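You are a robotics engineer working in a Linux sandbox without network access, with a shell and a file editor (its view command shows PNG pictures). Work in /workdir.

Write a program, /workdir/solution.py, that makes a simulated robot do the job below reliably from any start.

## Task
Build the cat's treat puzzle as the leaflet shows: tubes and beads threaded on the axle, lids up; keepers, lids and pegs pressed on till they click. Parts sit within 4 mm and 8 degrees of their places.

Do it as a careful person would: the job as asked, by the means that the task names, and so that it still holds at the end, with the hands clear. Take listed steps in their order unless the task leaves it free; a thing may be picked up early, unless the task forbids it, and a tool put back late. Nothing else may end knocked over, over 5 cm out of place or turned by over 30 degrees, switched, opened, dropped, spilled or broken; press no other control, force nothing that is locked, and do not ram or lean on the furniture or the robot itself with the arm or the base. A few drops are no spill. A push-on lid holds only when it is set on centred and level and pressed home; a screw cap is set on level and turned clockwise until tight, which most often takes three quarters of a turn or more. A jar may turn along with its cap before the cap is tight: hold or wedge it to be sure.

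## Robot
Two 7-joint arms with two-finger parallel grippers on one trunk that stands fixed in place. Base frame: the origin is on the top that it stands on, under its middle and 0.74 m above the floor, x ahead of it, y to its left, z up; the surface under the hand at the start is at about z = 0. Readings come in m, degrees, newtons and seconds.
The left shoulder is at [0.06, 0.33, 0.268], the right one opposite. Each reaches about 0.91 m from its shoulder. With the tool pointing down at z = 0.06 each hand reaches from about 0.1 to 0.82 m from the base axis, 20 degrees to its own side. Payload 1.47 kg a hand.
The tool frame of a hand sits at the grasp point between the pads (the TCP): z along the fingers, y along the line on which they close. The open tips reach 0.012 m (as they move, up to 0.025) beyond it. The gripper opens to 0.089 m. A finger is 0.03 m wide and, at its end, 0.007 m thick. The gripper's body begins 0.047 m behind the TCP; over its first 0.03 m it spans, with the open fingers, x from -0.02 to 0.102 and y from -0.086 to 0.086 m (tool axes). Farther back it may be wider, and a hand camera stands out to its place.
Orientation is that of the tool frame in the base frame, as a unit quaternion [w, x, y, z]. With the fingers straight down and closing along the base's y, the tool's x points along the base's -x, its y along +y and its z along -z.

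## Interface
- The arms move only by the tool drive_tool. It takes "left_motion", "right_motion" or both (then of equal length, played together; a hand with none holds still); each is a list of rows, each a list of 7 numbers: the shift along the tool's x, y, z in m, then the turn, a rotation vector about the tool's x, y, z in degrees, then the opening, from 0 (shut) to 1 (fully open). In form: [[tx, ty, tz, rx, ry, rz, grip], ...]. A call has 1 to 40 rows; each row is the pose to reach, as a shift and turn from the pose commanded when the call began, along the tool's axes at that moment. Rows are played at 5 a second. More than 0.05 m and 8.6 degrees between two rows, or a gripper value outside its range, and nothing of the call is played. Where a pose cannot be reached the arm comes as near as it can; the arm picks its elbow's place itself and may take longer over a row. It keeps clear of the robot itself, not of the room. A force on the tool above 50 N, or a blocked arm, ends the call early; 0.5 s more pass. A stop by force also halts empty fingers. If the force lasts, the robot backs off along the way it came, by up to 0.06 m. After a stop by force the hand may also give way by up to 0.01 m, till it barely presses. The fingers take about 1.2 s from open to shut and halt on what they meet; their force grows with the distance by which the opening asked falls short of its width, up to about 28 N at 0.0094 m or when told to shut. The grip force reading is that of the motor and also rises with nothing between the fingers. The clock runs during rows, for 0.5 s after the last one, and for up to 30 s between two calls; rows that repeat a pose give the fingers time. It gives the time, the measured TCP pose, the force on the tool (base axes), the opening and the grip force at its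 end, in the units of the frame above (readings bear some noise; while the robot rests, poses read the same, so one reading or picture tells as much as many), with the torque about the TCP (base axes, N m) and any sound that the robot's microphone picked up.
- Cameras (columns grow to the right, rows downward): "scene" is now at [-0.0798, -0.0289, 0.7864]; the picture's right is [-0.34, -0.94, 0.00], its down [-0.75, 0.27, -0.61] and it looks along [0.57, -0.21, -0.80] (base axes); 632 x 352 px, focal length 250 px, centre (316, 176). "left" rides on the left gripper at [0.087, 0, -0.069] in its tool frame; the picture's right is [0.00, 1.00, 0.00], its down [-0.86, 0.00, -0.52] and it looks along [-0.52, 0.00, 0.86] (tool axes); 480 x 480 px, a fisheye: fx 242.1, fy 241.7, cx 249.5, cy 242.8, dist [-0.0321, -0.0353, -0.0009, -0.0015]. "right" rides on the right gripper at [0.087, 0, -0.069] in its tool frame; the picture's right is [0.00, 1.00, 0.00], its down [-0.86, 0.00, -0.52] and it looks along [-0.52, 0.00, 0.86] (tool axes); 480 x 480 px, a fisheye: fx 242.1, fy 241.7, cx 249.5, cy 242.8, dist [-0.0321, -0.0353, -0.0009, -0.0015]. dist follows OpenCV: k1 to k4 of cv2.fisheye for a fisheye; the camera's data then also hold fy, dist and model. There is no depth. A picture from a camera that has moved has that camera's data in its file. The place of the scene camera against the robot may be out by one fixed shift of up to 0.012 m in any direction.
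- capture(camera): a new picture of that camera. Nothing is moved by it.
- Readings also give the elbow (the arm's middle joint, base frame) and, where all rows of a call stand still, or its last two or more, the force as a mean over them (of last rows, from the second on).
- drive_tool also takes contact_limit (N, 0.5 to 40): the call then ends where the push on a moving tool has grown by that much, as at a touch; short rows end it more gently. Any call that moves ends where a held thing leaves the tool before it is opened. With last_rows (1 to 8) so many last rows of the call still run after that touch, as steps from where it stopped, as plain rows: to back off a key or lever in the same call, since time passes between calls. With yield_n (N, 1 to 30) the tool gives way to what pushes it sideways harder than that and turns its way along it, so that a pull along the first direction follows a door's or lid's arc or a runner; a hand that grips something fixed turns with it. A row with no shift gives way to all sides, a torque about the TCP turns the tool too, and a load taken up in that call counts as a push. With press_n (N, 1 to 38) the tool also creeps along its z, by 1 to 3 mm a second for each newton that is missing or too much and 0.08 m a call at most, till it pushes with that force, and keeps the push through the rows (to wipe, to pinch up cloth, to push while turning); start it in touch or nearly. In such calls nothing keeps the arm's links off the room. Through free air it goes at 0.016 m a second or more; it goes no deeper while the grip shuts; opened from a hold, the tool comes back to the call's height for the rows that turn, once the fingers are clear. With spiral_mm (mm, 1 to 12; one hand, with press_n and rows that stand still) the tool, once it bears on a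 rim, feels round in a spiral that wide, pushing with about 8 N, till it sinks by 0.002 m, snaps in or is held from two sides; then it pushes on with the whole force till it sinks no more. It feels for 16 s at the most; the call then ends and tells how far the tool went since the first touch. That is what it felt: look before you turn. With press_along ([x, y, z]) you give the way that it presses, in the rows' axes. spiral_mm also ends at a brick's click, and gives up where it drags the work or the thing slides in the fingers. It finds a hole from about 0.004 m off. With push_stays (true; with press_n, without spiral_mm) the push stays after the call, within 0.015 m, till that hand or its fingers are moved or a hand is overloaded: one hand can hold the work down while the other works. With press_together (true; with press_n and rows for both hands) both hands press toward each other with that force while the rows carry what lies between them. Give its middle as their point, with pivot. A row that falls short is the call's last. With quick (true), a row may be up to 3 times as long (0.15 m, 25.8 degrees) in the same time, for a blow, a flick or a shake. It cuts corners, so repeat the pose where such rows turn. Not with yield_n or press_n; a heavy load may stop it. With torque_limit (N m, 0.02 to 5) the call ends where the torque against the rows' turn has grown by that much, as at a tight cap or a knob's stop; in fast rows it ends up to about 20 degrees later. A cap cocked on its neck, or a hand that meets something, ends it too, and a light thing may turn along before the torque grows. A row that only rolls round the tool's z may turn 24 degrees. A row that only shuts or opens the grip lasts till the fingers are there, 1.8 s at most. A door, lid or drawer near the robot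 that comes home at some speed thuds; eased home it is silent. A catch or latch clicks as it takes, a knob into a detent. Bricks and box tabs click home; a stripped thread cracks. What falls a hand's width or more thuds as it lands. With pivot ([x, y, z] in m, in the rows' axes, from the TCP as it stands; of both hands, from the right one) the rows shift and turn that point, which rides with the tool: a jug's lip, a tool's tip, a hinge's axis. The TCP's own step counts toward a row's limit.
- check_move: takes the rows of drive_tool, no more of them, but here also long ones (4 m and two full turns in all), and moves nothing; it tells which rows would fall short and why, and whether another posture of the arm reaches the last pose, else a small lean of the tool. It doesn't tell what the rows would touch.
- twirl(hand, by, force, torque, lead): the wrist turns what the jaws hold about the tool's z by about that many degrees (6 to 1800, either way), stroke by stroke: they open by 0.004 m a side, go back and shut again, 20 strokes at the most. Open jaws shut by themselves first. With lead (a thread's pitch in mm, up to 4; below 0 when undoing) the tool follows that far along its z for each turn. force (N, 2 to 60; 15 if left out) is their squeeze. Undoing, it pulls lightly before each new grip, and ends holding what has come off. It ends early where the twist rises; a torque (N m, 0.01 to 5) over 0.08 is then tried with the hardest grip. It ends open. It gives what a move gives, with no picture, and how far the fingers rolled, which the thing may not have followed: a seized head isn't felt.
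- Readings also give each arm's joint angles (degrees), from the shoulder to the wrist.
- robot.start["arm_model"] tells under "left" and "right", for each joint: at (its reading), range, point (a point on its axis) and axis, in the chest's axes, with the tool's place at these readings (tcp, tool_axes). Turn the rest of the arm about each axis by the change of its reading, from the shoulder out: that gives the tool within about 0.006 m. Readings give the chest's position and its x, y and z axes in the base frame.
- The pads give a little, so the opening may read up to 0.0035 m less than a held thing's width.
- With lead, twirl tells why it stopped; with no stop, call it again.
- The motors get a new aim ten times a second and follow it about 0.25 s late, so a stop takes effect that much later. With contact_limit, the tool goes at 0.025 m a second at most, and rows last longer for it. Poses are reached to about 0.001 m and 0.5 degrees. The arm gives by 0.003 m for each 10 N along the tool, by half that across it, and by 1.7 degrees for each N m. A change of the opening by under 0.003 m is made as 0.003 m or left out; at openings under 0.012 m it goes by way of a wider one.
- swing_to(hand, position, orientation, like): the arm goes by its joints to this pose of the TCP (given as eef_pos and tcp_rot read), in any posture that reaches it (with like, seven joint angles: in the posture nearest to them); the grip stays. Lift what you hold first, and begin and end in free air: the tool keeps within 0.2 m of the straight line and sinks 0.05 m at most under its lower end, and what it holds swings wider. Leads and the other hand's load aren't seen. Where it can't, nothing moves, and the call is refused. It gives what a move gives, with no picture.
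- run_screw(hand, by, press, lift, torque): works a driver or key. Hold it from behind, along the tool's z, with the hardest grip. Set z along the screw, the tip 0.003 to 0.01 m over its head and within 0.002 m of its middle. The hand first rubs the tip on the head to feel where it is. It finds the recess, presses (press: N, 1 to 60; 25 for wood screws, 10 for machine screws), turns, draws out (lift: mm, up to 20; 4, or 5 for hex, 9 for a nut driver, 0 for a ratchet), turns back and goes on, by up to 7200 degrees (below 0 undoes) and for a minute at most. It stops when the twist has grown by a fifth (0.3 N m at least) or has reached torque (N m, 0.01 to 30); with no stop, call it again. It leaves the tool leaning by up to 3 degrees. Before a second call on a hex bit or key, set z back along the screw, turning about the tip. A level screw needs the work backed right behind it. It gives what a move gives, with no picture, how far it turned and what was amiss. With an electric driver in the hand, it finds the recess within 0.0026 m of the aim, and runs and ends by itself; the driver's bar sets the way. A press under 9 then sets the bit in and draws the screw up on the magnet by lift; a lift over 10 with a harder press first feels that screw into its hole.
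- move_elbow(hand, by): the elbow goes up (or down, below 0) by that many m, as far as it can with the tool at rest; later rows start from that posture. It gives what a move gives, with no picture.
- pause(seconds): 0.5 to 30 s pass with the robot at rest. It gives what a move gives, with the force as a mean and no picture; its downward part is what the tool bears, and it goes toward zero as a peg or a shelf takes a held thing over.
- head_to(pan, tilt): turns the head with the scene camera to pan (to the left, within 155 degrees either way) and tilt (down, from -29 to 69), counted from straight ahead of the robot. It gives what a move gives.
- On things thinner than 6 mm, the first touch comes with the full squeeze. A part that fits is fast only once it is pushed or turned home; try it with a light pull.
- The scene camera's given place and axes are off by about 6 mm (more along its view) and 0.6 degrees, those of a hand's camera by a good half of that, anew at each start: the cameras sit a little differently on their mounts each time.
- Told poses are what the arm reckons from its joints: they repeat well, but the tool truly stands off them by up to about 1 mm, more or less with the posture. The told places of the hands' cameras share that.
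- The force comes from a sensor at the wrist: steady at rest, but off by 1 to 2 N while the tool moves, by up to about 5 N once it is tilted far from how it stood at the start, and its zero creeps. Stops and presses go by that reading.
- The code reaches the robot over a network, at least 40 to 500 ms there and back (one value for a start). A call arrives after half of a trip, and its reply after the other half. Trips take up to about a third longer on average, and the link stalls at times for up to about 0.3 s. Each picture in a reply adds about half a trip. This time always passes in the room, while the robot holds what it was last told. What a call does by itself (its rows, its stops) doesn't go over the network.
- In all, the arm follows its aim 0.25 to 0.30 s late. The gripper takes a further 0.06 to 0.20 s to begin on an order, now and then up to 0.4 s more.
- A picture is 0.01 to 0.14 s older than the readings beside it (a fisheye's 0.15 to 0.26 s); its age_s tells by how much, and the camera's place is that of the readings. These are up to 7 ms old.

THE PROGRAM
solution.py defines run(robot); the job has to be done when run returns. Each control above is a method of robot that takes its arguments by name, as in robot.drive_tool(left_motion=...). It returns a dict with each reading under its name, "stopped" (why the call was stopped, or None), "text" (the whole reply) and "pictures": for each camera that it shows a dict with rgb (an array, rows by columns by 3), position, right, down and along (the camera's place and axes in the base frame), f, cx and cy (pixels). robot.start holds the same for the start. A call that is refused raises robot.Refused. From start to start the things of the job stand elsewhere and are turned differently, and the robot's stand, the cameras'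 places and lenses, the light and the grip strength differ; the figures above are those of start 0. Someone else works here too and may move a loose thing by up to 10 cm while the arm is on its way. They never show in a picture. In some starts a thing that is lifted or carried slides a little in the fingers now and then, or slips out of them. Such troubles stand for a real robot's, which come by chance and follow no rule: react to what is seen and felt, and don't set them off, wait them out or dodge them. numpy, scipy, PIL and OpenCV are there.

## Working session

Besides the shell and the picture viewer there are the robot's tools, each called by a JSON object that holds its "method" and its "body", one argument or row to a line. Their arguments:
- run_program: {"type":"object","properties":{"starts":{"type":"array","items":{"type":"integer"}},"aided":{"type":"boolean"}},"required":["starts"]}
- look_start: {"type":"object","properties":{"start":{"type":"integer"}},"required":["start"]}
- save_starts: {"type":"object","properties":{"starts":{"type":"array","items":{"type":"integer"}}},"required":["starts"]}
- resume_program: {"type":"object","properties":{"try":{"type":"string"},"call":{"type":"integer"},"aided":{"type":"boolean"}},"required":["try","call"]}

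Start 0 reads:
time: 0.0
left_eef_pos: [0.4591, 0.0531, 0.2463]
left_tcp_rot: [0.0, 0.001, 1.0, 0.001]
left_wrist_force: [0.0, 0.0, 0.0]
left_moment: [0.0, 0.0, 0.0]
left_gripper_width: 0.0887
left_gripper_force: 0.1
left_joint angles: [29.0, 2.5, 5.9, 111.0, -0.4, 66.6, -145.1]
left_elbow: [0.1141, 0.2939, 0.5589]
right_eef_pos: [0.4775, -0.4128, 0.2853]
right_tcp_rot: [0.0, 0.0, 1.0, 0.0]
right_wrist_force: [0.0, 0.0, 0.0]
right_moment: [0.0, 0.0, 0.0]
right_gripper_width: 0.0887
right_gripper_force: 0.1
right_joint angles: [-30.2, -10.6, 17.5, 118.3, 3.3, 71.9, 166.0]
right_elbow: [0.0641, -0.3139, 0.565]
chest position: [0.0, 0.0, 0.2679]
chest axes: [[1.0, -0.0002, 0.0], [0.0002, 1.0, 0.0], [0.0, 0.0, 1.0]]
head pan, tilt: [-19.8, 52.7]
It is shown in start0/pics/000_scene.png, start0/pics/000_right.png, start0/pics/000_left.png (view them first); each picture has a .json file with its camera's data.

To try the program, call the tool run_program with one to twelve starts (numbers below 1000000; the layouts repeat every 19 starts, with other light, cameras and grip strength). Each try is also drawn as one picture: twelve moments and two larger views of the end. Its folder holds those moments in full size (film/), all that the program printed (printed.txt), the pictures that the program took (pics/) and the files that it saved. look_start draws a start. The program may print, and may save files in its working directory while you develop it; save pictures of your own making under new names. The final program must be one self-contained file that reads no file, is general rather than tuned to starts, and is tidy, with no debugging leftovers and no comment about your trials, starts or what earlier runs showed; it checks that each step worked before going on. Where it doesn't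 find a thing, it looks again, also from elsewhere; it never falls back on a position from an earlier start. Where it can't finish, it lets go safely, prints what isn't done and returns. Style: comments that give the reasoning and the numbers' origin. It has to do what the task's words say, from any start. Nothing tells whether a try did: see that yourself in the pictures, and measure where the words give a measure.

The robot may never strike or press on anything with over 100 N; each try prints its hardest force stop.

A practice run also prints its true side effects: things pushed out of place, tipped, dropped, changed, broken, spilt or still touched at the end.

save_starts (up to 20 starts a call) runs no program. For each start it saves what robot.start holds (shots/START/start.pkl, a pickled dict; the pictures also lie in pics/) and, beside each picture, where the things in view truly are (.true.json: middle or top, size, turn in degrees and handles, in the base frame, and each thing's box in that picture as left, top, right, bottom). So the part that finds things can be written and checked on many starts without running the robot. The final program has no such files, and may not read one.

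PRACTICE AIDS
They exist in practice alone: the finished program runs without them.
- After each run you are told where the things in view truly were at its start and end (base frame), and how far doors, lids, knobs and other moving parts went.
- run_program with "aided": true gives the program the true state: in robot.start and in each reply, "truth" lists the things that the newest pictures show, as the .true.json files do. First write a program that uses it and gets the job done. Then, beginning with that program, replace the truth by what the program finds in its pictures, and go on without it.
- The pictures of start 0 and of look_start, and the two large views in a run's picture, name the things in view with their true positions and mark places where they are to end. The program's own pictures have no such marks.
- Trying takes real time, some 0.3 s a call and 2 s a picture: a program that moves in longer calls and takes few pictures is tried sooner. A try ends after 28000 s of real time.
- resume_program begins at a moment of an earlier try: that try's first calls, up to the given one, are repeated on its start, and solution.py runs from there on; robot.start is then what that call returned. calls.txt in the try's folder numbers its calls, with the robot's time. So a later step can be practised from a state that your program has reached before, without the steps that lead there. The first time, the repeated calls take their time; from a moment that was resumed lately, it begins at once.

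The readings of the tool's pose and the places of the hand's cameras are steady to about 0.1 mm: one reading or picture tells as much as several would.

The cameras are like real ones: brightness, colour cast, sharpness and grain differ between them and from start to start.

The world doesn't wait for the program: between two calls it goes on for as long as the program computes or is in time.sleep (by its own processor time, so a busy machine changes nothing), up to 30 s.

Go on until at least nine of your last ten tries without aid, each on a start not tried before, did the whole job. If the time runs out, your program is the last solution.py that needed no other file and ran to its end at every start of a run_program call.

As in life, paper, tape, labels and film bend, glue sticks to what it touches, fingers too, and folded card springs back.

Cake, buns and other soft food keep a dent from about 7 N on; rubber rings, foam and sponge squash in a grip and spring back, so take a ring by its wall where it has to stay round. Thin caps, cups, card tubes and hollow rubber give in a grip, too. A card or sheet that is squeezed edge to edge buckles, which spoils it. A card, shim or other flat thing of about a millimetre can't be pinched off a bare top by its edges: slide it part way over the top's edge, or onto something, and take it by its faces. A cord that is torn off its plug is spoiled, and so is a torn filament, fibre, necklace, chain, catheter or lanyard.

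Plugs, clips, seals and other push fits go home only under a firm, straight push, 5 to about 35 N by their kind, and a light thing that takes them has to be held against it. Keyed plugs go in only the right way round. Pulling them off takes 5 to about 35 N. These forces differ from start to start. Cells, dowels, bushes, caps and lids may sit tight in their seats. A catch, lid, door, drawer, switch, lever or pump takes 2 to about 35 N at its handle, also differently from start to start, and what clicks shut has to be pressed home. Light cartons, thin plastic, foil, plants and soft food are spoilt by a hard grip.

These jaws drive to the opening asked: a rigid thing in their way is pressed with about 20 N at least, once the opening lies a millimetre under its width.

```bash
cd /workdir; ls -laR . | head -50; cat start0/pics/*.json; nproc; free -g; python3 -c "import cv2, scipy, numpy; print(cv2.__version__, scipy.__version__, numpy.__version__)"; pip list 2>/dev/null
```

```text
.:
total 16
drwxr-xr-x  4 agent agent 4096 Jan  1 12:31 .
drwxr-xr-x 22 root  root  4096 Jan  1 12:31 ..
drwxr-xr-x  2 agent agent 4096 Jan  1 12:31 pics
drwxr-xr-x  3 agent agent 4096 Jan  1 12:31 start0

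./pics:
total 8
drwxr-xr-x 2 agent agent 4096 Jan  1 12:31 .
drwxr-xr-x 4 agent agent 4096 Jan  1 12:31 ..

./start0:
total 12
drwxr-xr-x 3 agent agent 4096 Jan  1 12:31 .
drwxr-xr-x 4 agent agent 4096 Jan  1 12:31 ..
drwxr-xr-x 2 agent agent 4096 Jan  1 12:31 pics

./start0/pics:
total 1044
drwxr-xr-x 2 agent agent   4096 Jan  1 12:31 .
drwxr-xr-x 3 agent agent   4096 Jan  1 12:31 ..
-rw-r--r-- 1 agent agent    274 Jan  1  1970 000_left.json
-rw-r--r-- 1 agent agent 360133 Jan  1  1970 000_left.png
-rw-r--r-- 1 agent agent    275 Jan  1  1970 000_right.json
-rw-r--r-- 1 agent agent 352307 Jan  1  1970 000_right.png
-rw-r--r-- 1 agent agent    201 Jan  1  1970 000_scene.json
-rw-r--r-- 1 agent agent 330139 Jan  1  1970 000_scene.png
{"position": [0.3706, 0.0527, 0.3159], "right": [0.0016, 1.0, 0.0024], "down": [0.8552, -0.0027, 0.5181], "along": [0.5181, 0.0012, -0.8553], "f": 242.1, "cx": 249.5, "cy": 242.8, "fy": 241.7, "dist": [-0.0321, -0.0353, -0.0009, -0.0015], "model": "fisheye", "age_s": 0.171}{"position": [0.3901, -0.4125, 0.3545], "right": [0.0001, 1.0, 0.0002], "down": [0.8557, -0.0002, 0.5174], "along": [0.5174, 0.0001, -0.8557], "f": 242.1, "cx": 249.5, "cy": 242.8, "fy": 241.7, "dist": [-0.0321, -0.0353, -0.0009, -0.0015], "model": "fisheye", "age_s": 0.184}{"position": [-0.0798, -0.0289, 0.7864], "right": [-0.3396, -0.9406, 0.0], "down": [-0.7484, 0.2702, -0.6058], "along": [0.5698, -0.2057, -0.7956], "f": 249.9, "cx": 316.0, "cy": 176.0, "age_s": 0.019}2
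               total        used        free      shared  buff/cache   available
Mem:               3           0           3           0           0           3
Swap:              0           0           0
4.12.0 1.16.1 2.3.5
```

View /workdir/start0/pics/000_scene.png

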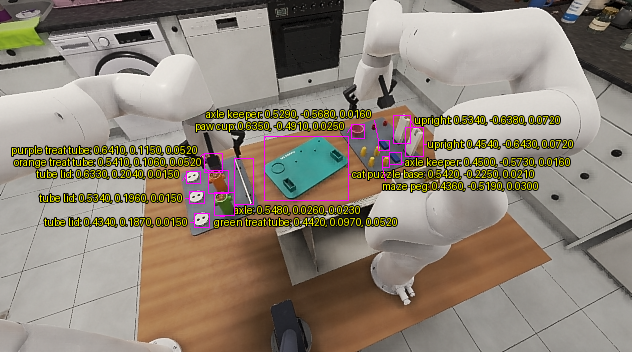

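View /workdir/start0/pics/000_right.png

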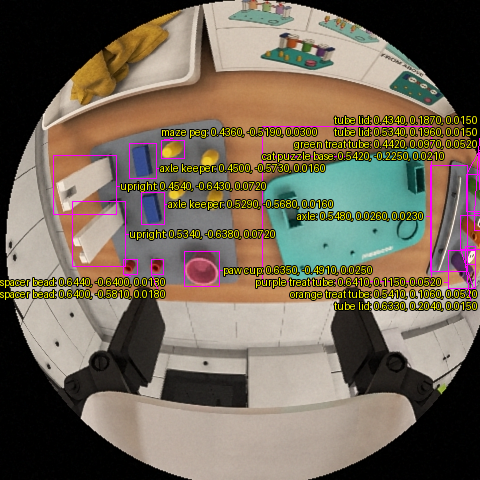

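View /workdir/start0/pics/000_left.png

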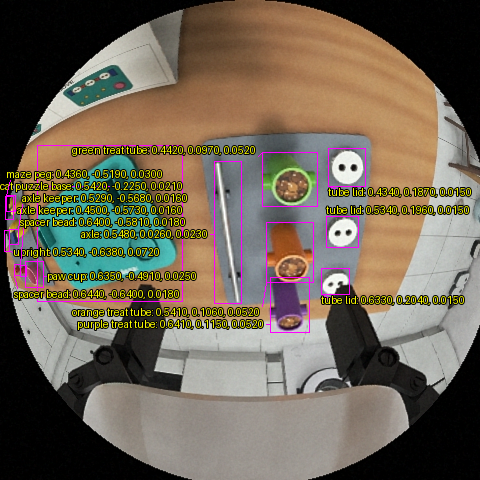

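{"method": "save_starts", "body": {
  "starts": [0,1,2,3,4,5,6,7,8,9,10,11,12,13,14,15,16,17,18]
}}

```text
shots/0: start.pkl, pics/000_scene.true.json, pics/000_right.true.json, pics/000_left.true.json
shots/1: start.pkl, pics/000_scene.true.json, pics/000_right.true.json, pics/000_left.true.json
shots/2: start.pkl, pics/000_scene.true.json, pics/000_right.true.json, pics/000_left.true.json
shots/3: start.pkl, pics/000_scene.true.json, pics/000_right.true.json, pics/000_left.true.json
shots/4: start.pkl, pics/000_scene.true.json, pics/000_right.true.json, pics/000_left.true.json
shots/5: start.pkl, pics/000_scene.true.json, pics/000_right.true.json, pics/000_left.true.json
shots/6: start.pkl, pics/000_scene.true.json, pics/000_right.true.json, pics/000_left.true.json
shots/7: start.pkl, pics/000_scene.true.json, pics/000_right.true.json, pics/000_left.true.json
shots/8: start.pkl, pics/000_scene.true.json, pics/000_right.true.json, pics/000_left.true.json
shots/9: start.pkl, pics/000_scene.true.json, pics/000_right.true.json, pics/000_left.true.json
shots/10: start.pkl, pics/000_scene.true.json, pics/000_right.true.json, pics/000_left.true.json
shots/11: start.pkl, pics/000_scene.true.json, pics/000_right.true.json, pics/000_left.true.json
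shots/12: start.pkl, pics/000_scene.true.json, pics/000_right.true.json, pics/000_left.true.json
shots/13: start.pkl, pics/000_scene.true.json, pics/000_right.true.json, pics/000_left.true.json
shots/14: start.pkl, pics/000_scene.true.json, pics/000_right.true.json, pics/000_left.true.json
shots/15: start.pkl, pics/000_scene.true.json, pics/000_right.true.json, pics/000_left.true.json
shots/16: start.pkl, pics/000_scene.true.json, pics/000_right.true.json, pics/000_left.true.json
shots/17: start.pkl, pics/000_scene.true.json, pics/000_right.true.json, pics/000_left.true.json
shots/18: start.pkl, pics/000_scene.true.json, pics/000_right.true.json, pics/000_left.true.json
```

{"method": "look_start", "body": {
  "start": 1
}}

```text
time: 0.0
left_eef_pos: [0.5301, 0.024, 0.2858]
left_tcp_rot: [0.001, 0.0, 1.0, 0.001]
left_wrist_force: [0.0, 0.0, 0.0]
left_moment: [0.0, 0.0, 0.0]
left_gripper_width: 0.0888
left_gripper_force: 0.2
left_joint angles: [11.6, 18.1, 26.1, 86.3, -8.2, 77.5, -141.6]
left_elbow: [0.1879, 0.28, 0.5319]
right_eef_pos: [0.4003, -0.3818, 0.2642]
right_tcp_rot: [0.001, 0.0, 1.0, -0.002]
right_wrist_force: [0.0, 0.0, 0.0]
right_moment: [0.0, 0.0, 0.0]
right_gripper_width: 0.0888
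right_gripper_force: 0.1
right_joint angles: [64.8, -52.5, -52.9, 132.6, -39.5, 86.6, -151.2]
right_elbow: [0.007, -0.541, 0.4712]
chest position: [0.0, 0.0, 0.268]
chest axes: [[1.0, -0.0002, 0.0], [0.0002, 1.0, 0.0], [0.0, 0.0, 1.0]]
head pan, tilt: [-20.7, 51.1]
pictures: runs/002_start1/pics/000_scene.png, runs/002_start1/pics/000_right.png, runs/002_start1/pics/000_left.png
```

```bash
cd /workdir; cat shots/0/pics/000_scene.true.json; echo; cat shots/0/pics/000_right.true.json; echo;  cat shots/0/pics/000_left.true.json; python3 -c "
import pickle
d=pickle.load(open('shots/0/start.pkl','rb'))
for k,v in d.items():
    if k=='pictures':
        for c,p in v.items(): print(c,{a:(b if a!='rgb' else b.shape) for a,b in p.items()})
    else: print(k,':',v)
"
```

```text
{"time_s": 0.0, "things": [{"name": "cat puzzle base", "centre": [0.542, -0.225, 0.021], "size": [0.3, 0.2, 0.041], "yaw": 108.0, "tilt": 0, "foot_top_z": [0.0, 0.041], "box": [264, 136, 348, 200]}, {"name": "upright", "centre": [0.454, -0.643, 0.072], "size": [0.016, 0.04, 0.128], "yaw": 94.0, "tilt": 0, "foot_top_z": [0.008, 0.136], "box": [405, 127, 423, 156]}, {"name": "upright", "centre": [0.534, -0.638, 0.072], "size": [0.016, 0.04, 0.128], "yaw": -86.0, "tilt": 0, "foot_top_z": [0.008, 0.136], "box": [393, 115, 410, 143]}, {"name": "axle", "centre": [0.548, 0.026, 0.023], "size": [0.235, 0.01, 0.01], "yaw": 5.0, "tilt": 0, "foot_top_z": [0.018, 0.028], "box": [234, 158, 253, 204]}, {"name": "orange treat tube", "centre": [0.541, 0.106, 0.052], "size": [0.056, 0.04, 0.088], "yaw": 95.0, "tilt": 0, "foot_top_z": [0.008, 0.096], "box": [208, 170, 228, 193]}, {"name": "green treat tube", "centre": [0.442, 0.097, 0.052], "size": [0.056, 0.04, 0.088], "yaw": 95.0, "tilt": 0, "foot_top_z": [0.008, 0.096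], "box": [214, 192, 234, 215]}, {"name": "purple treat tube", "centre": [0.641, 0.115, 0.052], "size": [0.056, 0.04, 0.088], "yaw": 95.0, "tilt": 0, "foot_top_z": [0.008, 0.096], "box": [204, 153, 222, 172]}, {"name": "spacer bead", "centre": [0.644, -0.64, 0.018], "size": [0.019, 0.018, 0.019], "yaw": 94.0, "tilt": 0, "foot_top_z": [0.008, 0.027]}, {"name": "spacer bead", "centre": [0.64, -0.581, 0.018], "size": [0.019, 0.018, 0.019], "yaw": 94.0, "tilt": 0, "foot_top_z": [0.008, 0.027]}, {"name": "paw cup", "centre": [0.635, -0.491, 0.025], "size": [0.056, 0.055, 0.034], "yaw": 94.0, "tilt": 0, "foot_top_z": [0.008, 0.042], "box": [351, 124, 364, 138]}, {"name": "axle keeper", "centre": [0.45, -0.573, 0.016], "size": [0.023, 0.047, 0.015], "yaw": 94.0, "tilt": 0, "foot_top_z": [0.008, 0.023], "box": [389, 152, 401, 164]}, {"name": "axle keeper", "centre": [0.529, -0.568, 0.016], "size": [0.023, 0.047, 0.015], "yaw": 94.0, "tilt": 0, "foot_top_z": [0.008, 0.023], "box": [378, 140, 389, 150]}, {"name": "tube lid", "centre": [0.633, 0.204, 0.015], "size": [0.046, 0.045, 0.013], "yaw": 95.0, "tilt": 0, "foot_top_z": [0.008, 0.021], "box": [186, 171, 200, 183]}, {"name": "tube lid", "centre": [0.534, 0.196, 0.015], "size": [0.046, 0.045, 0.013], "yaw": 95.0, "tilt": 0, "foot_top_z": [0.008, 0.021], "box": [189, 191, 204, 203]}, {"name": "tube lid", "centre": [0.434, 0.187, 0.015], "size": [0.046, 0.045, 0.013], "yaw": 95.0, "tilt": 0, "foot_top_z": [0.008, 0.021], "box": [194, 213, 209, 227]}, {"name": "maze peg", "centre": [0.436, -0.519, 0.03], "size": [0.021, 0.021, 0.044], "yaw": 94.0, "tilt": 0, "foot_top_z": [0.008, 0.052], "box": [382, 156, 389, 167]}]}
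{"time_s": 0.0, "things": [{"name": "cat puzzle base", "centre": [0.542, -0.225, 0.021], "size": [0.3, 0.2, 0.041], "yaw": 108.0, "tilt": 0, "foot_top_z": [0.0, 0.041], "box": [262, 126, 431, 281]}, {"name": "upright", "centre": [0.454, -0.643, 0.072], "size": [0.016, 0.04, 0.128], "yaw": 94.0, "tilt": 0, "foot_top_z": [0.008, 0.136], "box": [53, 155, 116, 214]}, {"name": "upright", "centre": [0.534, -0.638, 0.072], "size": [0.016, 0.04, 0.128], "yaw": -86.0, "tilt": 0, "foot_top_z": [0.008, 0.136], "box": [72, 201, 125, 266]}, {"name": "axle", "centre": [0.548, 0.026, 0.023], "size": [0.235, 0.01, 0.01], "yaw": 5.0, "tilt": 0, "foot_top_z": [0.018, 0.028], "box": [430, 165, 467, 271]}, {"name": "orange treat tube", "centre": [0.541, 0.106, 0.052], "size": [0.056, 0.04, 0.088], "yaw": 95.0, "tilt": 0, "foot_top_z": [0.008, 0.096], "box": [460, 215, 486, 249]}, {"name": "green treat tube", "centre": [0.442, 0.097, 0.052], "size": [0.056, 0.04, 0.088], "yaw": 95.0, "tilt": 0, "foot_top_z": [0.008, 0.096], "box": [466, 174, 493, 211]}, {"name": "purple treat tube", "centre": [0.641, 0.115, 0.052], "size": [0.056, 0.04, 0.088], "yaw": 95.0, "tilt": 0, "foot_top_z": [0.008, 0.096], "box": [448, 250, 475, 288]}, {"name": "spacer bead", "centre": [0.644, -0.64, 0.018], "size": [0.019, 0.018, 0.019], "yaw": 94.0, "tilt": 0, "foot_top_z": [0.008, 0.027], "box": [123, 259, 137, 274]}, {"name": "spacer bead", "centre": [0.64, -0.581, 0.018], "size": [0.019, 0.018, 0.019], "yaw": 94.0, "tilt": 0, "foot_top_z": [0.008, 0.027], "box": [151, 259, 163, 274]}, {"name": "paw cup", "centre": [0.635, -0.491, 0.025], "size": [0.056, 0.055, 0.034], "yaw": 94.0, "tilt": 0, "foot_top_z": [0.008, 0.042], "box": [184, 251, 219, 286]}, {"name": "axle keeper", "centre": [0.45, -0.573, 0.016], "size":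 [0.023, 0.047, 0.015], "yaw": 94.0, "tilt": 0, "foot_top_z": [0.008, 0.023], "box": [129, 143, 156, 178]}, {"name": "axle keeper", "centre": [0.529, -0.568, 0.016], "size": [0.023, 0.047, 0.015], "yaw": 94.0, "tilt": 0, "foot_top_z": [0.008, 0.023], "box": [141, 192, 164, 224]}, {"name": "tube lid", "centre": [0.633, 0.204, 0.015], "size": [0.046, 0.045, 0.013], "yaw": 95.0, "tilt": 0, "foot_top_z": [0.008, 0.021], "box": [465, 246, 475, 264]}, {"name": "tube lid", "centre": [0.534, 0.196, 0.015], "size": [0.046, 0.045, 0.013], "yaw": 95.0, "tilt": 0, "foot_top_z": [0.008, 0.021], "box": [474, 213, 484, 230]}, {"name": "tube lid", "centre": [0.434, 0.187, 0.015], "size": [0.046, 0.045, 0.013], "yaw": 95.0, "tilt": 0, "foot_top_z": [0.008, 0.021], "box": [479, 177, 488, 189]}, {"name": "maze peg", "centre": [0.436, -0.519, 0.03], "size": [0.021, 0.021, 0.044], "yaw": 94.0, "tilt": 0, "foot_top_z": [0.008, 0.052], "box": [161, 140, 184, 158]}]}
{"time_s": 0.0, "things": [{"name": "cat puzzle base", "centre": [0.542, -0.225, 0.021], "size": [0.3, 0.2, 0.041], "yaw": 108.0, "tilt": 0, "foot_top_z": [0.0, 0.041], "box": [37, 145, 182, 301]}, {"name": "upright", "centre": [0.454, -0.643, 0.072], "size": [0.016, 0.04, 0.128], "yaw": 94.0, "tilt": 0, "foot_top_z": [0.008, 0.136]}, {"name": "upright", "centre": [0.534, -0.638, 0.072], "size": [0.016, 0.04, 0.128], "yaw": -86.0, "tilt": 0, "foot_top_z": [0.008, 0.136], "box": [4, 230, 9, 251]}, {"name": "axle", "centre": [0.548, 0.026, 0.023], "size": [0.235, 0.01, 0.01], "yaw": 5.0, "tilt": 0, "foot_top_z": [0.018, 0.028], "box": [214, 161, 241, 303]}, {"name": "orange treat tube", "centre": [0.541, 0.106, 0.052], "size": [0.056, 0.04, 0.088], "yaw": 95.0, "tilt": 0, "foot_top_z": [0.008, 0.096], "box": [266, 222, 313, 282]}, {"name":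 "green treat tube", "centre": [0.442, 0.097, 0.052], "size": [0.056, 0.04, 0.088], "yaw": 95.0, "tilt": 0, "foot_top_z": [0.008, 0.096], "box": [262, 152, 317, 206]}, {"name": "purple treat tube", "centre": [0.641, 0.115, 0.052], "size": [0.056, 0.04, 0.088], "yaw": 95.0, "tilt": 0, "foot_top_z": [0.008, 0.096], "box": [270, 277, 309, 332]}, {"name": "spacer bead", "centre": [0.644, -0.64, 0.018], "size": [0.019, 0.018, 0.019], "yaw": 94.0, "tilt": 0, "foot_top_z": [0.008, 0.027], "box": [14, 264, 20, 275]}, {"name": "spacer bead", "centre": [0.64, -0.581, 0.018], "size": [0.019, 0.018, 0.019], "yaw": 94.0, "tilt": 0, "foot_top_z": [0.008, 0.027], "box": [20, 265, 26, 276]}, {"name": "paw cup", "centre": [0.635, -0.491, 0.025], "size": [0.056, 0.055, 0.034], "yaw": 94.0, "tilt": 0, "foot_top_z": [0.008, 0.042], "box": [25, 261, 43, 287]}, {"name": "axle keeper", "centre": [0.45, -0.573, 0.016], "size": [0.023, 0.047, 0.015], "yaw": 94.0, "tilt": 0, "foot_top_z": [0.008, 0.023], "box": [5, 196, 13, 219]}, {"name": "axle keeper", "centre": [0.529, -0.568, 0.016], "size": [0.023, 0.047, 0.015], "yaw": 94.0, "tilt": 0, "foot_top_z": [0.008, 0.023], "box": [9, 229, 18, 244]}, {"name": "tube lid", "centre": [0.633, 0.204, 0.015], "size": [0.046, 0.045, 0.013], "yaw": 95.0, "tilt": 0, "foot_top_z": [0.008, 0.021], "box": [321, 268, 349, 294]}, {"name": "tube lid", "centre": [0.534, 0.196, 0.015], "size": [0.046, 0.045, 0.013], "yaw": 95.0, "tilt": 0, "foot_top_z": [0.008, 0.021], "box": [326, 216, 358, 247]}, {"name": "tube lid", "centre": [0.434, 0.187, 0.015], "size": [0.046, 0.045, 0.013], "yaw": 95.0, "tilt": 0, "foot_top_z": [0.008, 0.021], "box": [328, 148, 365, 186]}, {"name": "maze peg", "centre": [0.436, -0.519, 0.03], "size": [0.021, 0.021, 0.044], "yaw": 94.0, "tilt":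 0, "foot_top_z": [0.008, 0.052], "box": [6, 195, 15, 211]}]}stopped : None
text : time: 0.0
left_eef_pos: [0.4591, 0.0531, 0.2463]
left_tcp_rot: [0.0, 0.001, 1.0, 0.001]
left_wrist_force: [0.0, 0.0, 0.0]
left_moment: [0.0, 0.0, 0.0]
left_gripper_width: 0.0887
left_gripper_force: 0.1
left_joint angles: [29.0, 2.5, 5.9, 111.0, -0.4, 66.6, -145.1]
left_elbow: [0.1141, 0.2939, 0.5589]
right_eef_pos: [0.4775, -0.4128, 0.2853]
right_tcp_rot: [0.0, 0.0, 1.0, 0.0]
right_wrist_force: [0.0, 0.0, 0.0]
right_moment: [0.0, 0.0, 0.0]
right_gripper_width: 0.0887
right_gripper_force: 0.1
right_joint angles: [-30.2, -10.6, 17.5, 118.3, 3.3, 71.9, 166.0]
right_elbow: [0.0641, -0.3139, 0.565]
chest position: [0.0, 0.0, 0.2679]
chest axes: [[1.0, -0.0002, 0.0], [0.0002, 1.0, 0.0], [0.0, 0.0, 1.0]]
head pan, tilt: [-19.8, 52.7]
time : 0.0
left_eef_pos : [0.4591, 0.0531, 0.2463]
left_tcp_rot : [0.0, 0.001, 1.0, 0.001]
left_wrist_force : [0.0, 0.0, 0.0]
left_moment : [0.0, 0.0, 0.0]
left_gripper_width : 0.0887
left_gripper_force : 0.1
left_joint angles : [29.0, 2.5, 5.9, 111.0, -0.4, 66.6, -145.1]
left_elbow : [0.1141, 0.2939, 0.5589]
right_eef_pos : [0.4775, -0.4128, 0.2853]
right_tcp_rot : [0.0, 0.0, 1.0, 0.0]
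right_wrist_force : [0.0, 0.0, 0.0]
right_moment : [0.0, 0.0, 0.0]
right_gripper_width : 0.0887
right_gripper_force : 0.1
right_joint angles : [-30.2, -10.6, 17.5, 118.3, 3.3, 71.9, 166.0]
right_elbow : [0.0641, -0.3139, 0.565]
chest position : [0.0, 0.0, 0.2679]
chest axes : [[1.0, -0.0002, 0.0], [0.0002, 1.0, 0.0], [0.0, 0.0, 1.0]]
head pan, tilt : [-19.8, 52.7]
scene {'position': array([-0.0798, -0.0289,  0.7864]), 'right': array([-0.3396, -0.9406,  0.    ]), 'down': array([-0.7484,  0.2702, -0.6058]), 'along': array([ 0.5698, -0.2057, -0.7956]), 'f': 249.9, 'cx': 316.0, 'cy': 176.0, 'age_s': 0.019, 'rgb': (352, 632, 3)}
right {'position': array([ 0.3901, -0.4125,  0.3545]), 'right': array([1.e-04, 1.e+00, 2.e-04]), 'down': array([ 8.557e-01, -2.000e-04,  5.174e-01]), 'along': array([ 5.174e-01,  1.000e-04, -8.557e-01]), 'f': 242.1, 'cx': 249.5, 'cy': 242.8, 'fy': 241.7, 'dist': array([-0.0321, -0.0353, -0.0009, -0.0015]), 'model': 'fisheye', 'age_s': 0.184, 'rgb': (480, 480, 3)}
left {'position': array([0.3706, 0.0527, 0.3159]), 'right': array([0.0016, 1.    , 0.0024]), 'down': array([ 0.8552, -0.0027,  0.5181]), 'along': array([ 0.5181,  0.0012, -0.8553]), 'f': 242.1, 'cx': 249.5, 'cy': 242.8, 'fy': 241.7, 'dist': array([-0.0321, -0.0353, -0.0009, -0.0015]), 'model': 'fisheye', 'age_s': 0.171, 'rgb': (480, 480, 3)}
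arm_model : {'left': {'at': [28.97, 2.47, 5.95, 110.99, -0.41, 66.63, -145.05], 'range': [[-175.0, 175.0], [-116.0, 118.0], [-175.0, 175.0], [-3.0, 181.0], [-175.0, 175.0], [-95.0, 178.0], [-175.0, 175.0]], 'point': [[0.06, 0.33, 0.0], [0.06, 0.33, 0.0], [0.071, 0.3239, 0.2928], [0.114, 0.2939, 0.2905], [0.3968, 0.0962, 0.2254], [0.3968, 0.0962, 0.2254], [0.4591, 0.0527, 0.1283]], 'axis': [[0.0, 0.0, -1.0], [0.4843, 0.8749, 0.0], [-0.0377, 0.0209, -0.9991], [0.5723, 0.82, -0.0045], [-0.7514, 0.5265, 0.3978], [0.5746, 0.8184, 0.0021], [-0.0001, -0.0025, 1.0]], 'slides': [False, False, False, False, False, False, False], 'tcp': [0.4591, 0.0531, -0.0215], 'tool_axes': [[-1.0, 0.0022, -0.0001], [0.0022, 1.0, 0.0025], [0.0001, 0.0025, -1.0]]}, 'right': {'at': [-30.17, -10.61, 17.48, 118.28, 3.32, 71.91, 166.03], 'range': [[-175.0, 175.0], [-116.0, 118.0], [-175.0, 175.0], [-3.0, 181.0], [-175.0, 175.0], [-95.0, 178.0], [-175.0, 175.0]], 'point': [[0.06, -0.33, 0.0], [0.06, -0.33, 0.0], [0.0134, -0.3029, 0.288], [0.0638, -0.314, 0.2972], [0.4041, -0.3943, 0.2642], [0.4041, -0.3943, 0.2642], [0.4778, -0.4127, 0.1672]], 'axis': [[0.0, 0.0, 1.0], [0.5026, 0.8645, 0.0], [-0.1591, 0.0925, 0.9829], [0.2242, 0.973, -0.0553], [0.9221, -0.2301, -0.3111], [0.2421, 0.9703, -0.0003], [-0.0006, -0.0002, -1.0]], 'slides': [False, False, False, False, False, False, False], 'tcp': [0.4777, -0.4127, 0.0174], 'tool_axes': [[-1.0, 0.0006, 0.0006], [0.0006, 1.0, -0.0002], [-0.0006, -0.0002, -1.0]]}}
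```

View /workdir/runs/002_start1/pics/000_right.png

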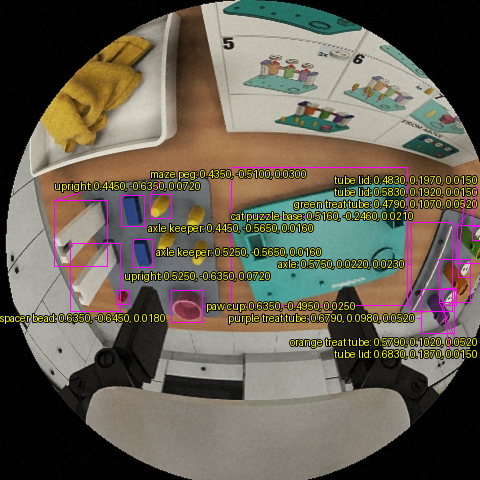

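```bash
cd /workdir; ls; python3 - <<'E'
import json,pickle
for s in range(19):
    th={}
    for c in ['scene','right','left']:
        for t in json.load(open(f'shots/{s}/pics/000_{c}.true.json'))['things']:
            th[(t['name'],tuple(t['centre']))]=t
    d=pickle.load(open(f'shots/{s}/start.pkl','rb'))
    print('---',s,d['left_eef_pos'],d['right_eef_pos'],d['head pan, tilt'],d['chest position'])
    print('   '+'; '.join(f"{k[0].split()[0][:3]}{k[0].split()[-1][:3]} {k[1][0]:.3f},{k[1][1]:.3f},{k[1][2]:.3f} {t['yaw']:.0f}" for k,t in sorted(th.items())))
E
python3 - <<'E'
import pickle,numpy as np,cv2
ims=[]
for s in range(19):
    d=pickle.load(open(f'/workdir/shots/{s}/start.pkl','rb'))
    im=d['pictures']['scene']['rgb'][:,:,::-1].copy()
    cv2.putText(im,str(s),(5,25),0,0.9,(0,255,255),2)
    ims.append(im)
ims.append(ims[0]*0)
import os; os.makedirs('/workdir/v',exist_ok=True)
cv2.imwrite('/workdir/v/a.png',np.vstack([np.hstack(ims[i*3:i*3+3]) for i in range(3)]))
cv2.imwrite('/workdir/v/b.png',np.vstack([np.hstack(ims[9+i*3:9+i*3+3]) for i in range(3)]))
E
```

```text
pics
runs
shots
start0
--- 0 [0.4591, 0.0531, 0.2463] [0.4775, -0.4128, 0.2853] [-19.8, 52.7] [0.0, 0.0, 0.2679]
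   axlaxl 0.548,0.026,0.023 5; axlkee 0.450,-0.573,0.016 94; axlkee 0.529,-0.568,0.016 94; catbas 0.542,-0.225,0.021 108; gretub 0.442,0.097,0.052 95; mazpeg 0.436,-0.519,0.030 94; oratub 0.541,0.106,0.052 95; pawcup 0.635,-0.491,0.025 94; purtub 0.641,0.115,0.052 95; spabea 0.640,-0.581,0.018 94; spabea 0.644,-0.640,0.018 94; tublid 0.434,0.187,0.015 95; tublid 0.534,0.196,0.015 95; tublid 0.633,0.204,0.015 95; uprupr 0.454,-0.643,0.072 94; uprupr 0.534,-0.638,0.072 -86
--- 1 [0.5301, 0.024, 0.2858] [0.4003, -0.3818, 0.2642] [-20.7, 51.1] [0.0, 0.0, 0.268]
   axlaxl 0.575,0.022,0.023 -3; axlkee 0.445,-0.565,0.016 90; axlkee 0.525,-0.565,0.016 90; catbas 0.516,-0.246,0.021 105; gretub 0.479,0.107,0.052 87; mazpeg 0.435,-0.510,0.030 90; oratub 0.579,0.102,0.052 87; pawcup 0.635,-0.495,0.025 90; purtub 0.679,0.098,0.052 87; spabea 0.635,-0.645,0.018 90; spabea 0.635,-0.585,0.018 90; tublid 0.483,0.197,0.015 87; tublid 0.583,0.192,0.015 87; tublid 0.683,0.187,0.015 87; uprupr 0.445,-0.635,0.072 90; uprupr 0.525,-0.635,0.072 -90
--- 2 [0.5287, 0.054, 0.3454] [0.2545, -0.6795, 0.2901] [-18.7, 51.6] [0.0001, 0.0, 0.2679]
   axlaxl 0.564,0.044,0.023 9; axlkee 0.442,-0.559,0.016 96; axlkee 0.522,-0.551,0.016 96; catbas 0.500,-0.199,0.021 105; gretub 0.453,0.109,0.052 99; mazpeg 0.427,-0.505,0.030 96; oratub 0.552,0.124,0.052 99; pawcup 0.624,-0.470,0.025 96; purtub 0.651,0.139,0.052 99; spabea 0.634,-0.559,0.018 96; spabea 0.640,-0.619,0.018 96; tublid 0.440,0.198,0.015 99; tublid 0.538,0.213,0.015 99; tublid 0.637,0.228,0.015 99; uprupr 0.450,-0.628,0.072 96; uprupr 0.529,-0.620,0.072 -84
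--- 3 [0.4627, 0.0124, 0.2528] [0.3858, -0.4077, 0.293] [-14.5, 50.2] [0.0001, 0.0001, 0.2681]
   axlaxl 0.567,0.022,0.023 -3; axlkee 0.445,-0.565,0.016 90; axlkee 0.525,-0.565,0.016 90; catbas 0.531,-0.243,0.021 92; gretub 0.470,0.106,0.052 87; mazpeg 0.435,-0.510,0.030 90; oratub 0.570,0.102,0.052 87; pawcup 0.635,-0.495,0.025 90; purtub 0.670,0.098,0.052 87; spabea 0.635,-0.645,0.018 90; spabea 0.635,-0.585,0.018 90; tublid 0.474,0.196,0.015 87; tublid 0.574,0.192,0.015 87; tublid 0.674,0.187,0.015 87; uprupr 0.445,-0.635,0.072 90; uprupr 0.525,-0.635,0.072 -90
--- 4 [0.3891, 0.0457, 0.279] [0.3659, -0.2833, 0.3379] [-14.2, 50.1] [-0.0001, 0.0001, 0.268]
   axlaxl 0.568,0.029,0.023 3; axlkee 0.447,-0.564,0.016 88; axlkee 0.527,-0.566,0.016 88; catbas 0.554,-0.227,0.021 76; gretub 0.464,0.103,0.052 93; mazpeg 0.438,-0.509,0.030 88; oratub 0.564,0.109,0.052 93; pawcup 0.638,-0.499,0.025 88; purtub 0.664,0.114,0.052 93; spabea 0.634,-0.649,0.018 88; spabea 0.636,-0.589,0.018 88; tublid 0.459,0.193,0.015 93; tublid 0.559,0.199,0.015 93; tublid 0.659,0.204,0.015 93; uprupr 0.445,-0.634,0.072 88; uprupr 0.525,-0.636,0.072 -92
--- 5 [0.4627, 0.0102, 0.3217] [0.3637, -0.2864, 0.334] [-17.9, 52.2] [0.0, -0.0, 0.2681]
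   axlaxl 0.557,0.047,0.023 -2; axlkee 0.450,-0.573,0.016 92; axlkee 0.530,-0.571,0.016 92; catbas 0.565,-0.232,0.021 107; gretub 0.459,0.130,0.052 88; mazpeg 0.438,-0.518,0.030 92; oratub 0.559,0.127,0.052 88; pawcup 0.638,-0.497,0.025 92; purtub 0.659,0.124,0.052 88; spabea 0.640,-0.587,0.018 92; spabea 0.642,-0.647,0.018 92; tublid 0.462,0.220,0.015 88; tublid 0.562,0.217,0.015 88; tublid 0.662,0.214,0.015 88; uprupr 0.452,-0.643,0.072 92; uprupr 0.532,-0.640,0.072 -88
--- 6 [0.4629, 0.01, 0.3012] [0.2447, -0.6853, 0.3005] [-17.9, 51.4] [0.0001, -0.0001, 0.2681]
   axlaxl 0.549,0.039,0.023 3; axlkee 0.451,-0.563,0.016 93; axlkee 0.531,-0.559,0.016 93; catbas 0.495,-0.232,0.021 86; gretub 0.445,0.114,0.052 93; mazpeg 0.438,-0.509,0.030 93; oratub 0.545,0.119,0.052 93; pawcup 0.637,-0.484,0.025 93; purtub 0.645,0.124,0.052 93; spabea 0.642,-0.574,0.018 93; spabea 0.645,-0.634,0.018 93; tublid 0.440,0.203,0.015 93; tublid 0.540,0.209,0.015 93; tublid 0.640,0.214,0.015 93; uprupr 0.454,-0.633,0.072 93; uprupr 0.534,-0.629,0.072 -87
--- 7 [0.4628, -0.0124, 0.271] [0.3685, -0.2799, 0.345] [-20.8, 52.1] [-0.0001, 0.0, 0.268]
   axlaxl 0.562,0.033,0.023 -5; axlkee 0.445,-0.565,0.016 90; axlkee 0.525,-0.565,0.016 90; catbas 0.541,-0.233,0.021 94; gretub 0.470,0.123,0.052 85; mazpeg 0.435,-0.510,0.030 90; oratub 0.570,0.113,0.052 85; pawcup 0.635,-0.495,0.025 90; purtub 0.669,0.104,0.052 85; spabea 0.635,-0.645,0.018 90; spabea 0.635,-0.585,0.018 90; tublid 0.479,0.212,0.015 85; tublid 0.578,0.203,0.015 85; tublid 0.678,0.193,0.015 85; uprupr 0.445,-0.635,0.072 90; uprupr 0.525,-0.635,0.072 -90
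--- 8 [0.5042, 0.0053, 0.3307] [0.4173, -0.3455, 0.2493] [-4.7, 41.0] [0.0002, -0.0, 0.2681]
   axlaxl 0.547,0.021,0.023 -1; axlkee 0.445,-0.565,0.016 90; axlkee 0.525,-0.565,0.016 90; catbas 0.517,-0.200,0.021 94; gretub 0.448,0.102,0.052 89; mazpeg 0.435,-0.510,0.030 90; oratub 0.548,0.101,0.052 89; pawcup 0.635,-0.495,0.025 90; purtub 0.648,0.100,0.052 89; spabea 0.635,-0.645,0.018 90; spabea 0.635,-0.585,0.018 90; tublid 0.449,0.192,0.015 89; tublid 0.549,0.191,0.015 89; tublid 0.649,0.190,0.015 89; uprupr 0.445,-0.635,0.072 90; uprupr 0.525,-0.635,0.072 -90
--- 9 [0.4601, 0.0486, 0.3498] [0.4364, -0.4692, 0.2494] [-32.0, 45.0] [-0.0001, 0.0, 0.2681]
   axlaxl 0.541,0.043,0.023 -8; axlkee 0.446,-0.561,0.016 92; axlkee 0.526,-0.559,0.016 92; catbas 0.538,-0.211,0.021 70; gretub 0.453,0.135,0.052 82; mazpeg 0.435,-0.506,0.030 92; oratub 0.552,0.122,0.052 82; pawcup 0.634,-0.485,0.025 92; purtub 0.651,0.109,0.052 82; spabea 0.637,-0.575,0.018 92; spabea 0.639,-0.635,0.018 92; tublid 0.465,0.224,0.015 82; tublid 0.564,0.211,0.015 82; tublid 0.663,0.198,0.015 82; uprupr 0.449,-0.631,0.072 92; uprupr 0.529,-0.629,0.072 -88
--- 10 [0.4569, 0.0743, 0.2445] [0.4167, -0.4087, 0.3157] [-19.0, 51.3] [0.0001, 0.0, 0.2682]
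   axlaxl 0.560,0.031,0.023 -1; axlkee 0.448,-0.568,0.016 88; axlkee 0.528,-0.571,0.016 88; catbas 0.519,-0.192,0.021 99; gretub 0.461,0.112,0.052 89; mazpeg 0.440,-0.512,0.030 88; oratub 0.561,0.111,0.052 89; pawcup 0.640,-0.505,0.025 88; purtub 0.661,0.109,0.052 89; spabea 0.634,-0.655,0.018 88; spabea 0.637,-0.595,0.018 88; tublid 0.462,0.202,0.015 89; tublid 0.562,0.201,0.015 89; tublid 0.662,0.199,0.015 89; uprupr 0.445,-0.637,0.072 88; uprupr 0.525,-0.641,0.072 -92
--- 11 [0.4627, 0.0068, 0.3157] [0.2514, -0.6819, 0.2626] [-15.7, 50.2] [0.0002, 0.0001, 0.268]
   axlaxl 0.555,0.037,0.023 -3; axlkee 0.445,-0.565,0.016 90; axlkee 0.525,-0.565,0.016 90; catbas 0.562,-0.209,0.021 75; gretub 0.459,0.122,0.052 87; mazpeg 0.435,-0.510,0.030 90; oratub 0.559,0.117,0.052 87; pawcup 0.635,-0.495,0.025 90; purtub 0.659,0.112,0.052 87; spabea 0.635,-0.645,0.018 90; spabea 0.635,-0.585,0.018 90; tublid 0.464,0.212,0.015 87; tublid 0.564,0.207,0.015 87; tublid 0.664,0.202,0.015 87; uprupr 0.445,-0.635,0.072 90; uprupr 0.525,-0.635,0.072 -90
--- 12 [0.5165, -0.0001, 0.3014] [0.4557, -0.4276, 0.3107] [-13.9, 52.7] [0.0002, 0.0, 0.268]
   axlaxl 0.547,0.025,0.023 2; axlkee 0.445,-0.565,0.016 90; axlkee 0.525,-0.565,0.016 90; catbas 0.514,-0.214,0.021 113; gretub 0.443,0.101,0.052 92; mazpeg 0.435,-0.510,0.030 90; oratub 0.543,0.105,0.052 92; pawcup 0.635,-0.495,0.025 90; purtub 0.643,0.110,0.052 92; spabea 0.635,-0.645,0.018 90; spabea 0.635,-0.585,0.018 90; tublid 0.439,0.191,0.015 92; tublid 0.539,0.195,0.015 92; tublid 0.639,0.199,0.015 92; uprupr 0.445,-0.635,0.072 90; uprupr 0.525,-0.635,0.072 -90
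--- 13 [0.458, 0.0656, 0.2605] [0.4669, -0.3498, 0.2556] [-12.9, 51.1] [-0.0, 0.0001, 0.268]
   axlaxl 0.541,0.021,0.023 1; axlkee 0.445,-0.565,0.016 90; axlkee 0.525,-0.565,0.016 90; catbas 0.558,-0.203,0.021 89; gretub 0.441,0.100,0.052 91; mazpeg 0.435,-0.510,0.030 90; oratub 0.541,0.101,0.052 91; pawcup 0.635,-0.495,0.025 90; purtub 0.641,0.102,0.052 91; spabea 0.635,-0.645,0.018 90; spabea 0.635,-0.585,0.018 90; tublid 0.440,0.190,0.015 91; tublid 0.540,0.191,0.015 91; tublid 0.640,0.192,0.015 91; uprupr 0.445,-0.635,0.072 90; uprupr 0.525,-0.635,0.072 -90
--- 14 [0.3902, 0.0383, 0.323] [0.4508, -0.2937, 0.2585] [-9.8, 51.2] [0.0, 0.0001, 0.2681]
   axlaxl 0.584,0.080,0.023 0; axlkee 0.445,-0.515,0.016 90; axlkee 0.525,-0.515,0.016 90; catbas 0.531,-0.146,0.021 107; gretub 0.484,0.160,0.052 90; mazpeg 0.435,-0.460,0.030 90; oratub 0.584,0.160,0.052 90; pawcup 0.635,-0.445,0.025 90; purtub 0.684,0.160,0.052 90; spabea 0.635,-0.595,0.018 90; spabea 0.635,-0.535,0.018 90; tublid 0.484,0.250,0.015 90; tublid 0.584,0.250,0.015 90; tublid 0.684,0.250,0.015 90; uprupr 0.445,-0.585,0.072 90; uprupr 0.525,-0.585,0.072 -90
--- 15 [0.3895, 0.0404, 0.3239] [0.3422, -0.3113, 0.3349] [-15.4, 50.3] [-0.0, 0.0001, 0.268]
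   axlaxl 0.540,0.034,0.023 -8; axlkee 0.445,-0.565,0.016 90; axlkee 0.525,-0.565,0.016 90; catbas 0.509,-0.192,0.021 94; gretub 0.452,0.127,0.052 82; mazpeg 0.435,-0.510,0.030 90; oratub 0.551,0.113,0.052 82; pawcup 0.635,-0.495,0.025 90; purtub 0.651,0.100,0.052 82; spabea 0.635,-0.645,0.018 90; spabea 0.635,-0.585,0.018 90; tublid 0.465,0.217,0.015 82; tublid 0.564,0.203,0.015 82; tublid 0.663,0.189,0.015 82; uprupr 0.445,-0.635,0.072 90; uprupr 0.525,-0.635,0.072 -90
--- 16 [0.4617, 0.0392, 0.255] [0.3658, -0.3737, 0.3295] [-24.1, 49.1] [-0.0, -0.0001, 0.2679]
   axlaxl 0.583,0.045,0.023 2; axlkee 0.445,-0.565,0.016 90; axlkee 0.525,-0.565,0.016 90; catbas 0.522,-0.225,0.021 89; gretub 0.480,0.121,0.052 92; mazpeg 0.435,-0.510,0.030 90; oratub 0.580,0.125,0.052 92; pawcup 0.635,-0.495,0.025 90; purtub 0.680,0.128,0.052 92; spabea 0.635,-0.645,0.018 90; spabea 0.635,-0.585,0.018 90; tublid 0.477,0.211,0.015 92; tublid 0.577,0.215,0.015 92; tublid 0.677,0.218,0.015 92; uprupr 0.445,-0.635,0.072 90; uprupr 0.525,-0.635,0.072 -90
--- 17 [0.3857, 0.0679, 0.3441] [0.3603, -0.3422, 0.3401] [-17.6, 50.2] [0.0001, 0.0001, 0.2681]
   axlaxl 0.574,0.040,0.023 -2; axlkee 0.445,-0.565,0.016 90; axlkee 0.525,-0.565,0.016 90; catbas 0.563,-0.220,0.021 69; gretub 0.476,0.122,0.052 88; mazpeg 0.435,-0.510,0.030 90; oratub 0.576,0.120,0.052 88; pawcup 0.635,-0.495,0.025 90; purtub 0.676,0.117,0.052 88; spabea 0.635,-0.645,0.018 90; spabea 0.635,-0.585,0.018 90; tublid 0.479,0.212,0.015 88; tublid 0.579,0.210,0.015 88; tublid 0.679,0.207,0.015 88; uprupr 0.445,-0.635,0.072 90; uprupr 0.525,-0.635,0.072 -90
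--- 18 [0.4999, 0.0345, 0.2422] [0.4902, -0.404, 0.2927] [-20.1, 51.8] [-0.0002, 0.0001, 0.2679]
   axlaxl 0.521,0.046,0.023 -6; axlkee 0.445,-0.565,0.016 90; axlkee 0.525,-0.565,0.016 90; catbas 0.527,-0.243,0.021 85; gretub 0.431,0.136,0.052 84; mazpeg 0.435,-0.510,0.030 90; oratub 0.530,0.125,0.052 84; pawcup 0.635,-0.495,0.025 90; purtub 0.630,0.114,0.052 84; spabea 0.635,-0.645,0.018 90; spabea 0.635,-0.585,0.018 90; tublid 0.441,0.226,0.015 84; tublid 0.540,0.215,0.015 84; tublid 0.640,0.204,0.015 84; uprupr 0.445,-0.635,0.072 90; uprupr 0.525,-0.635,0.072 -90
```

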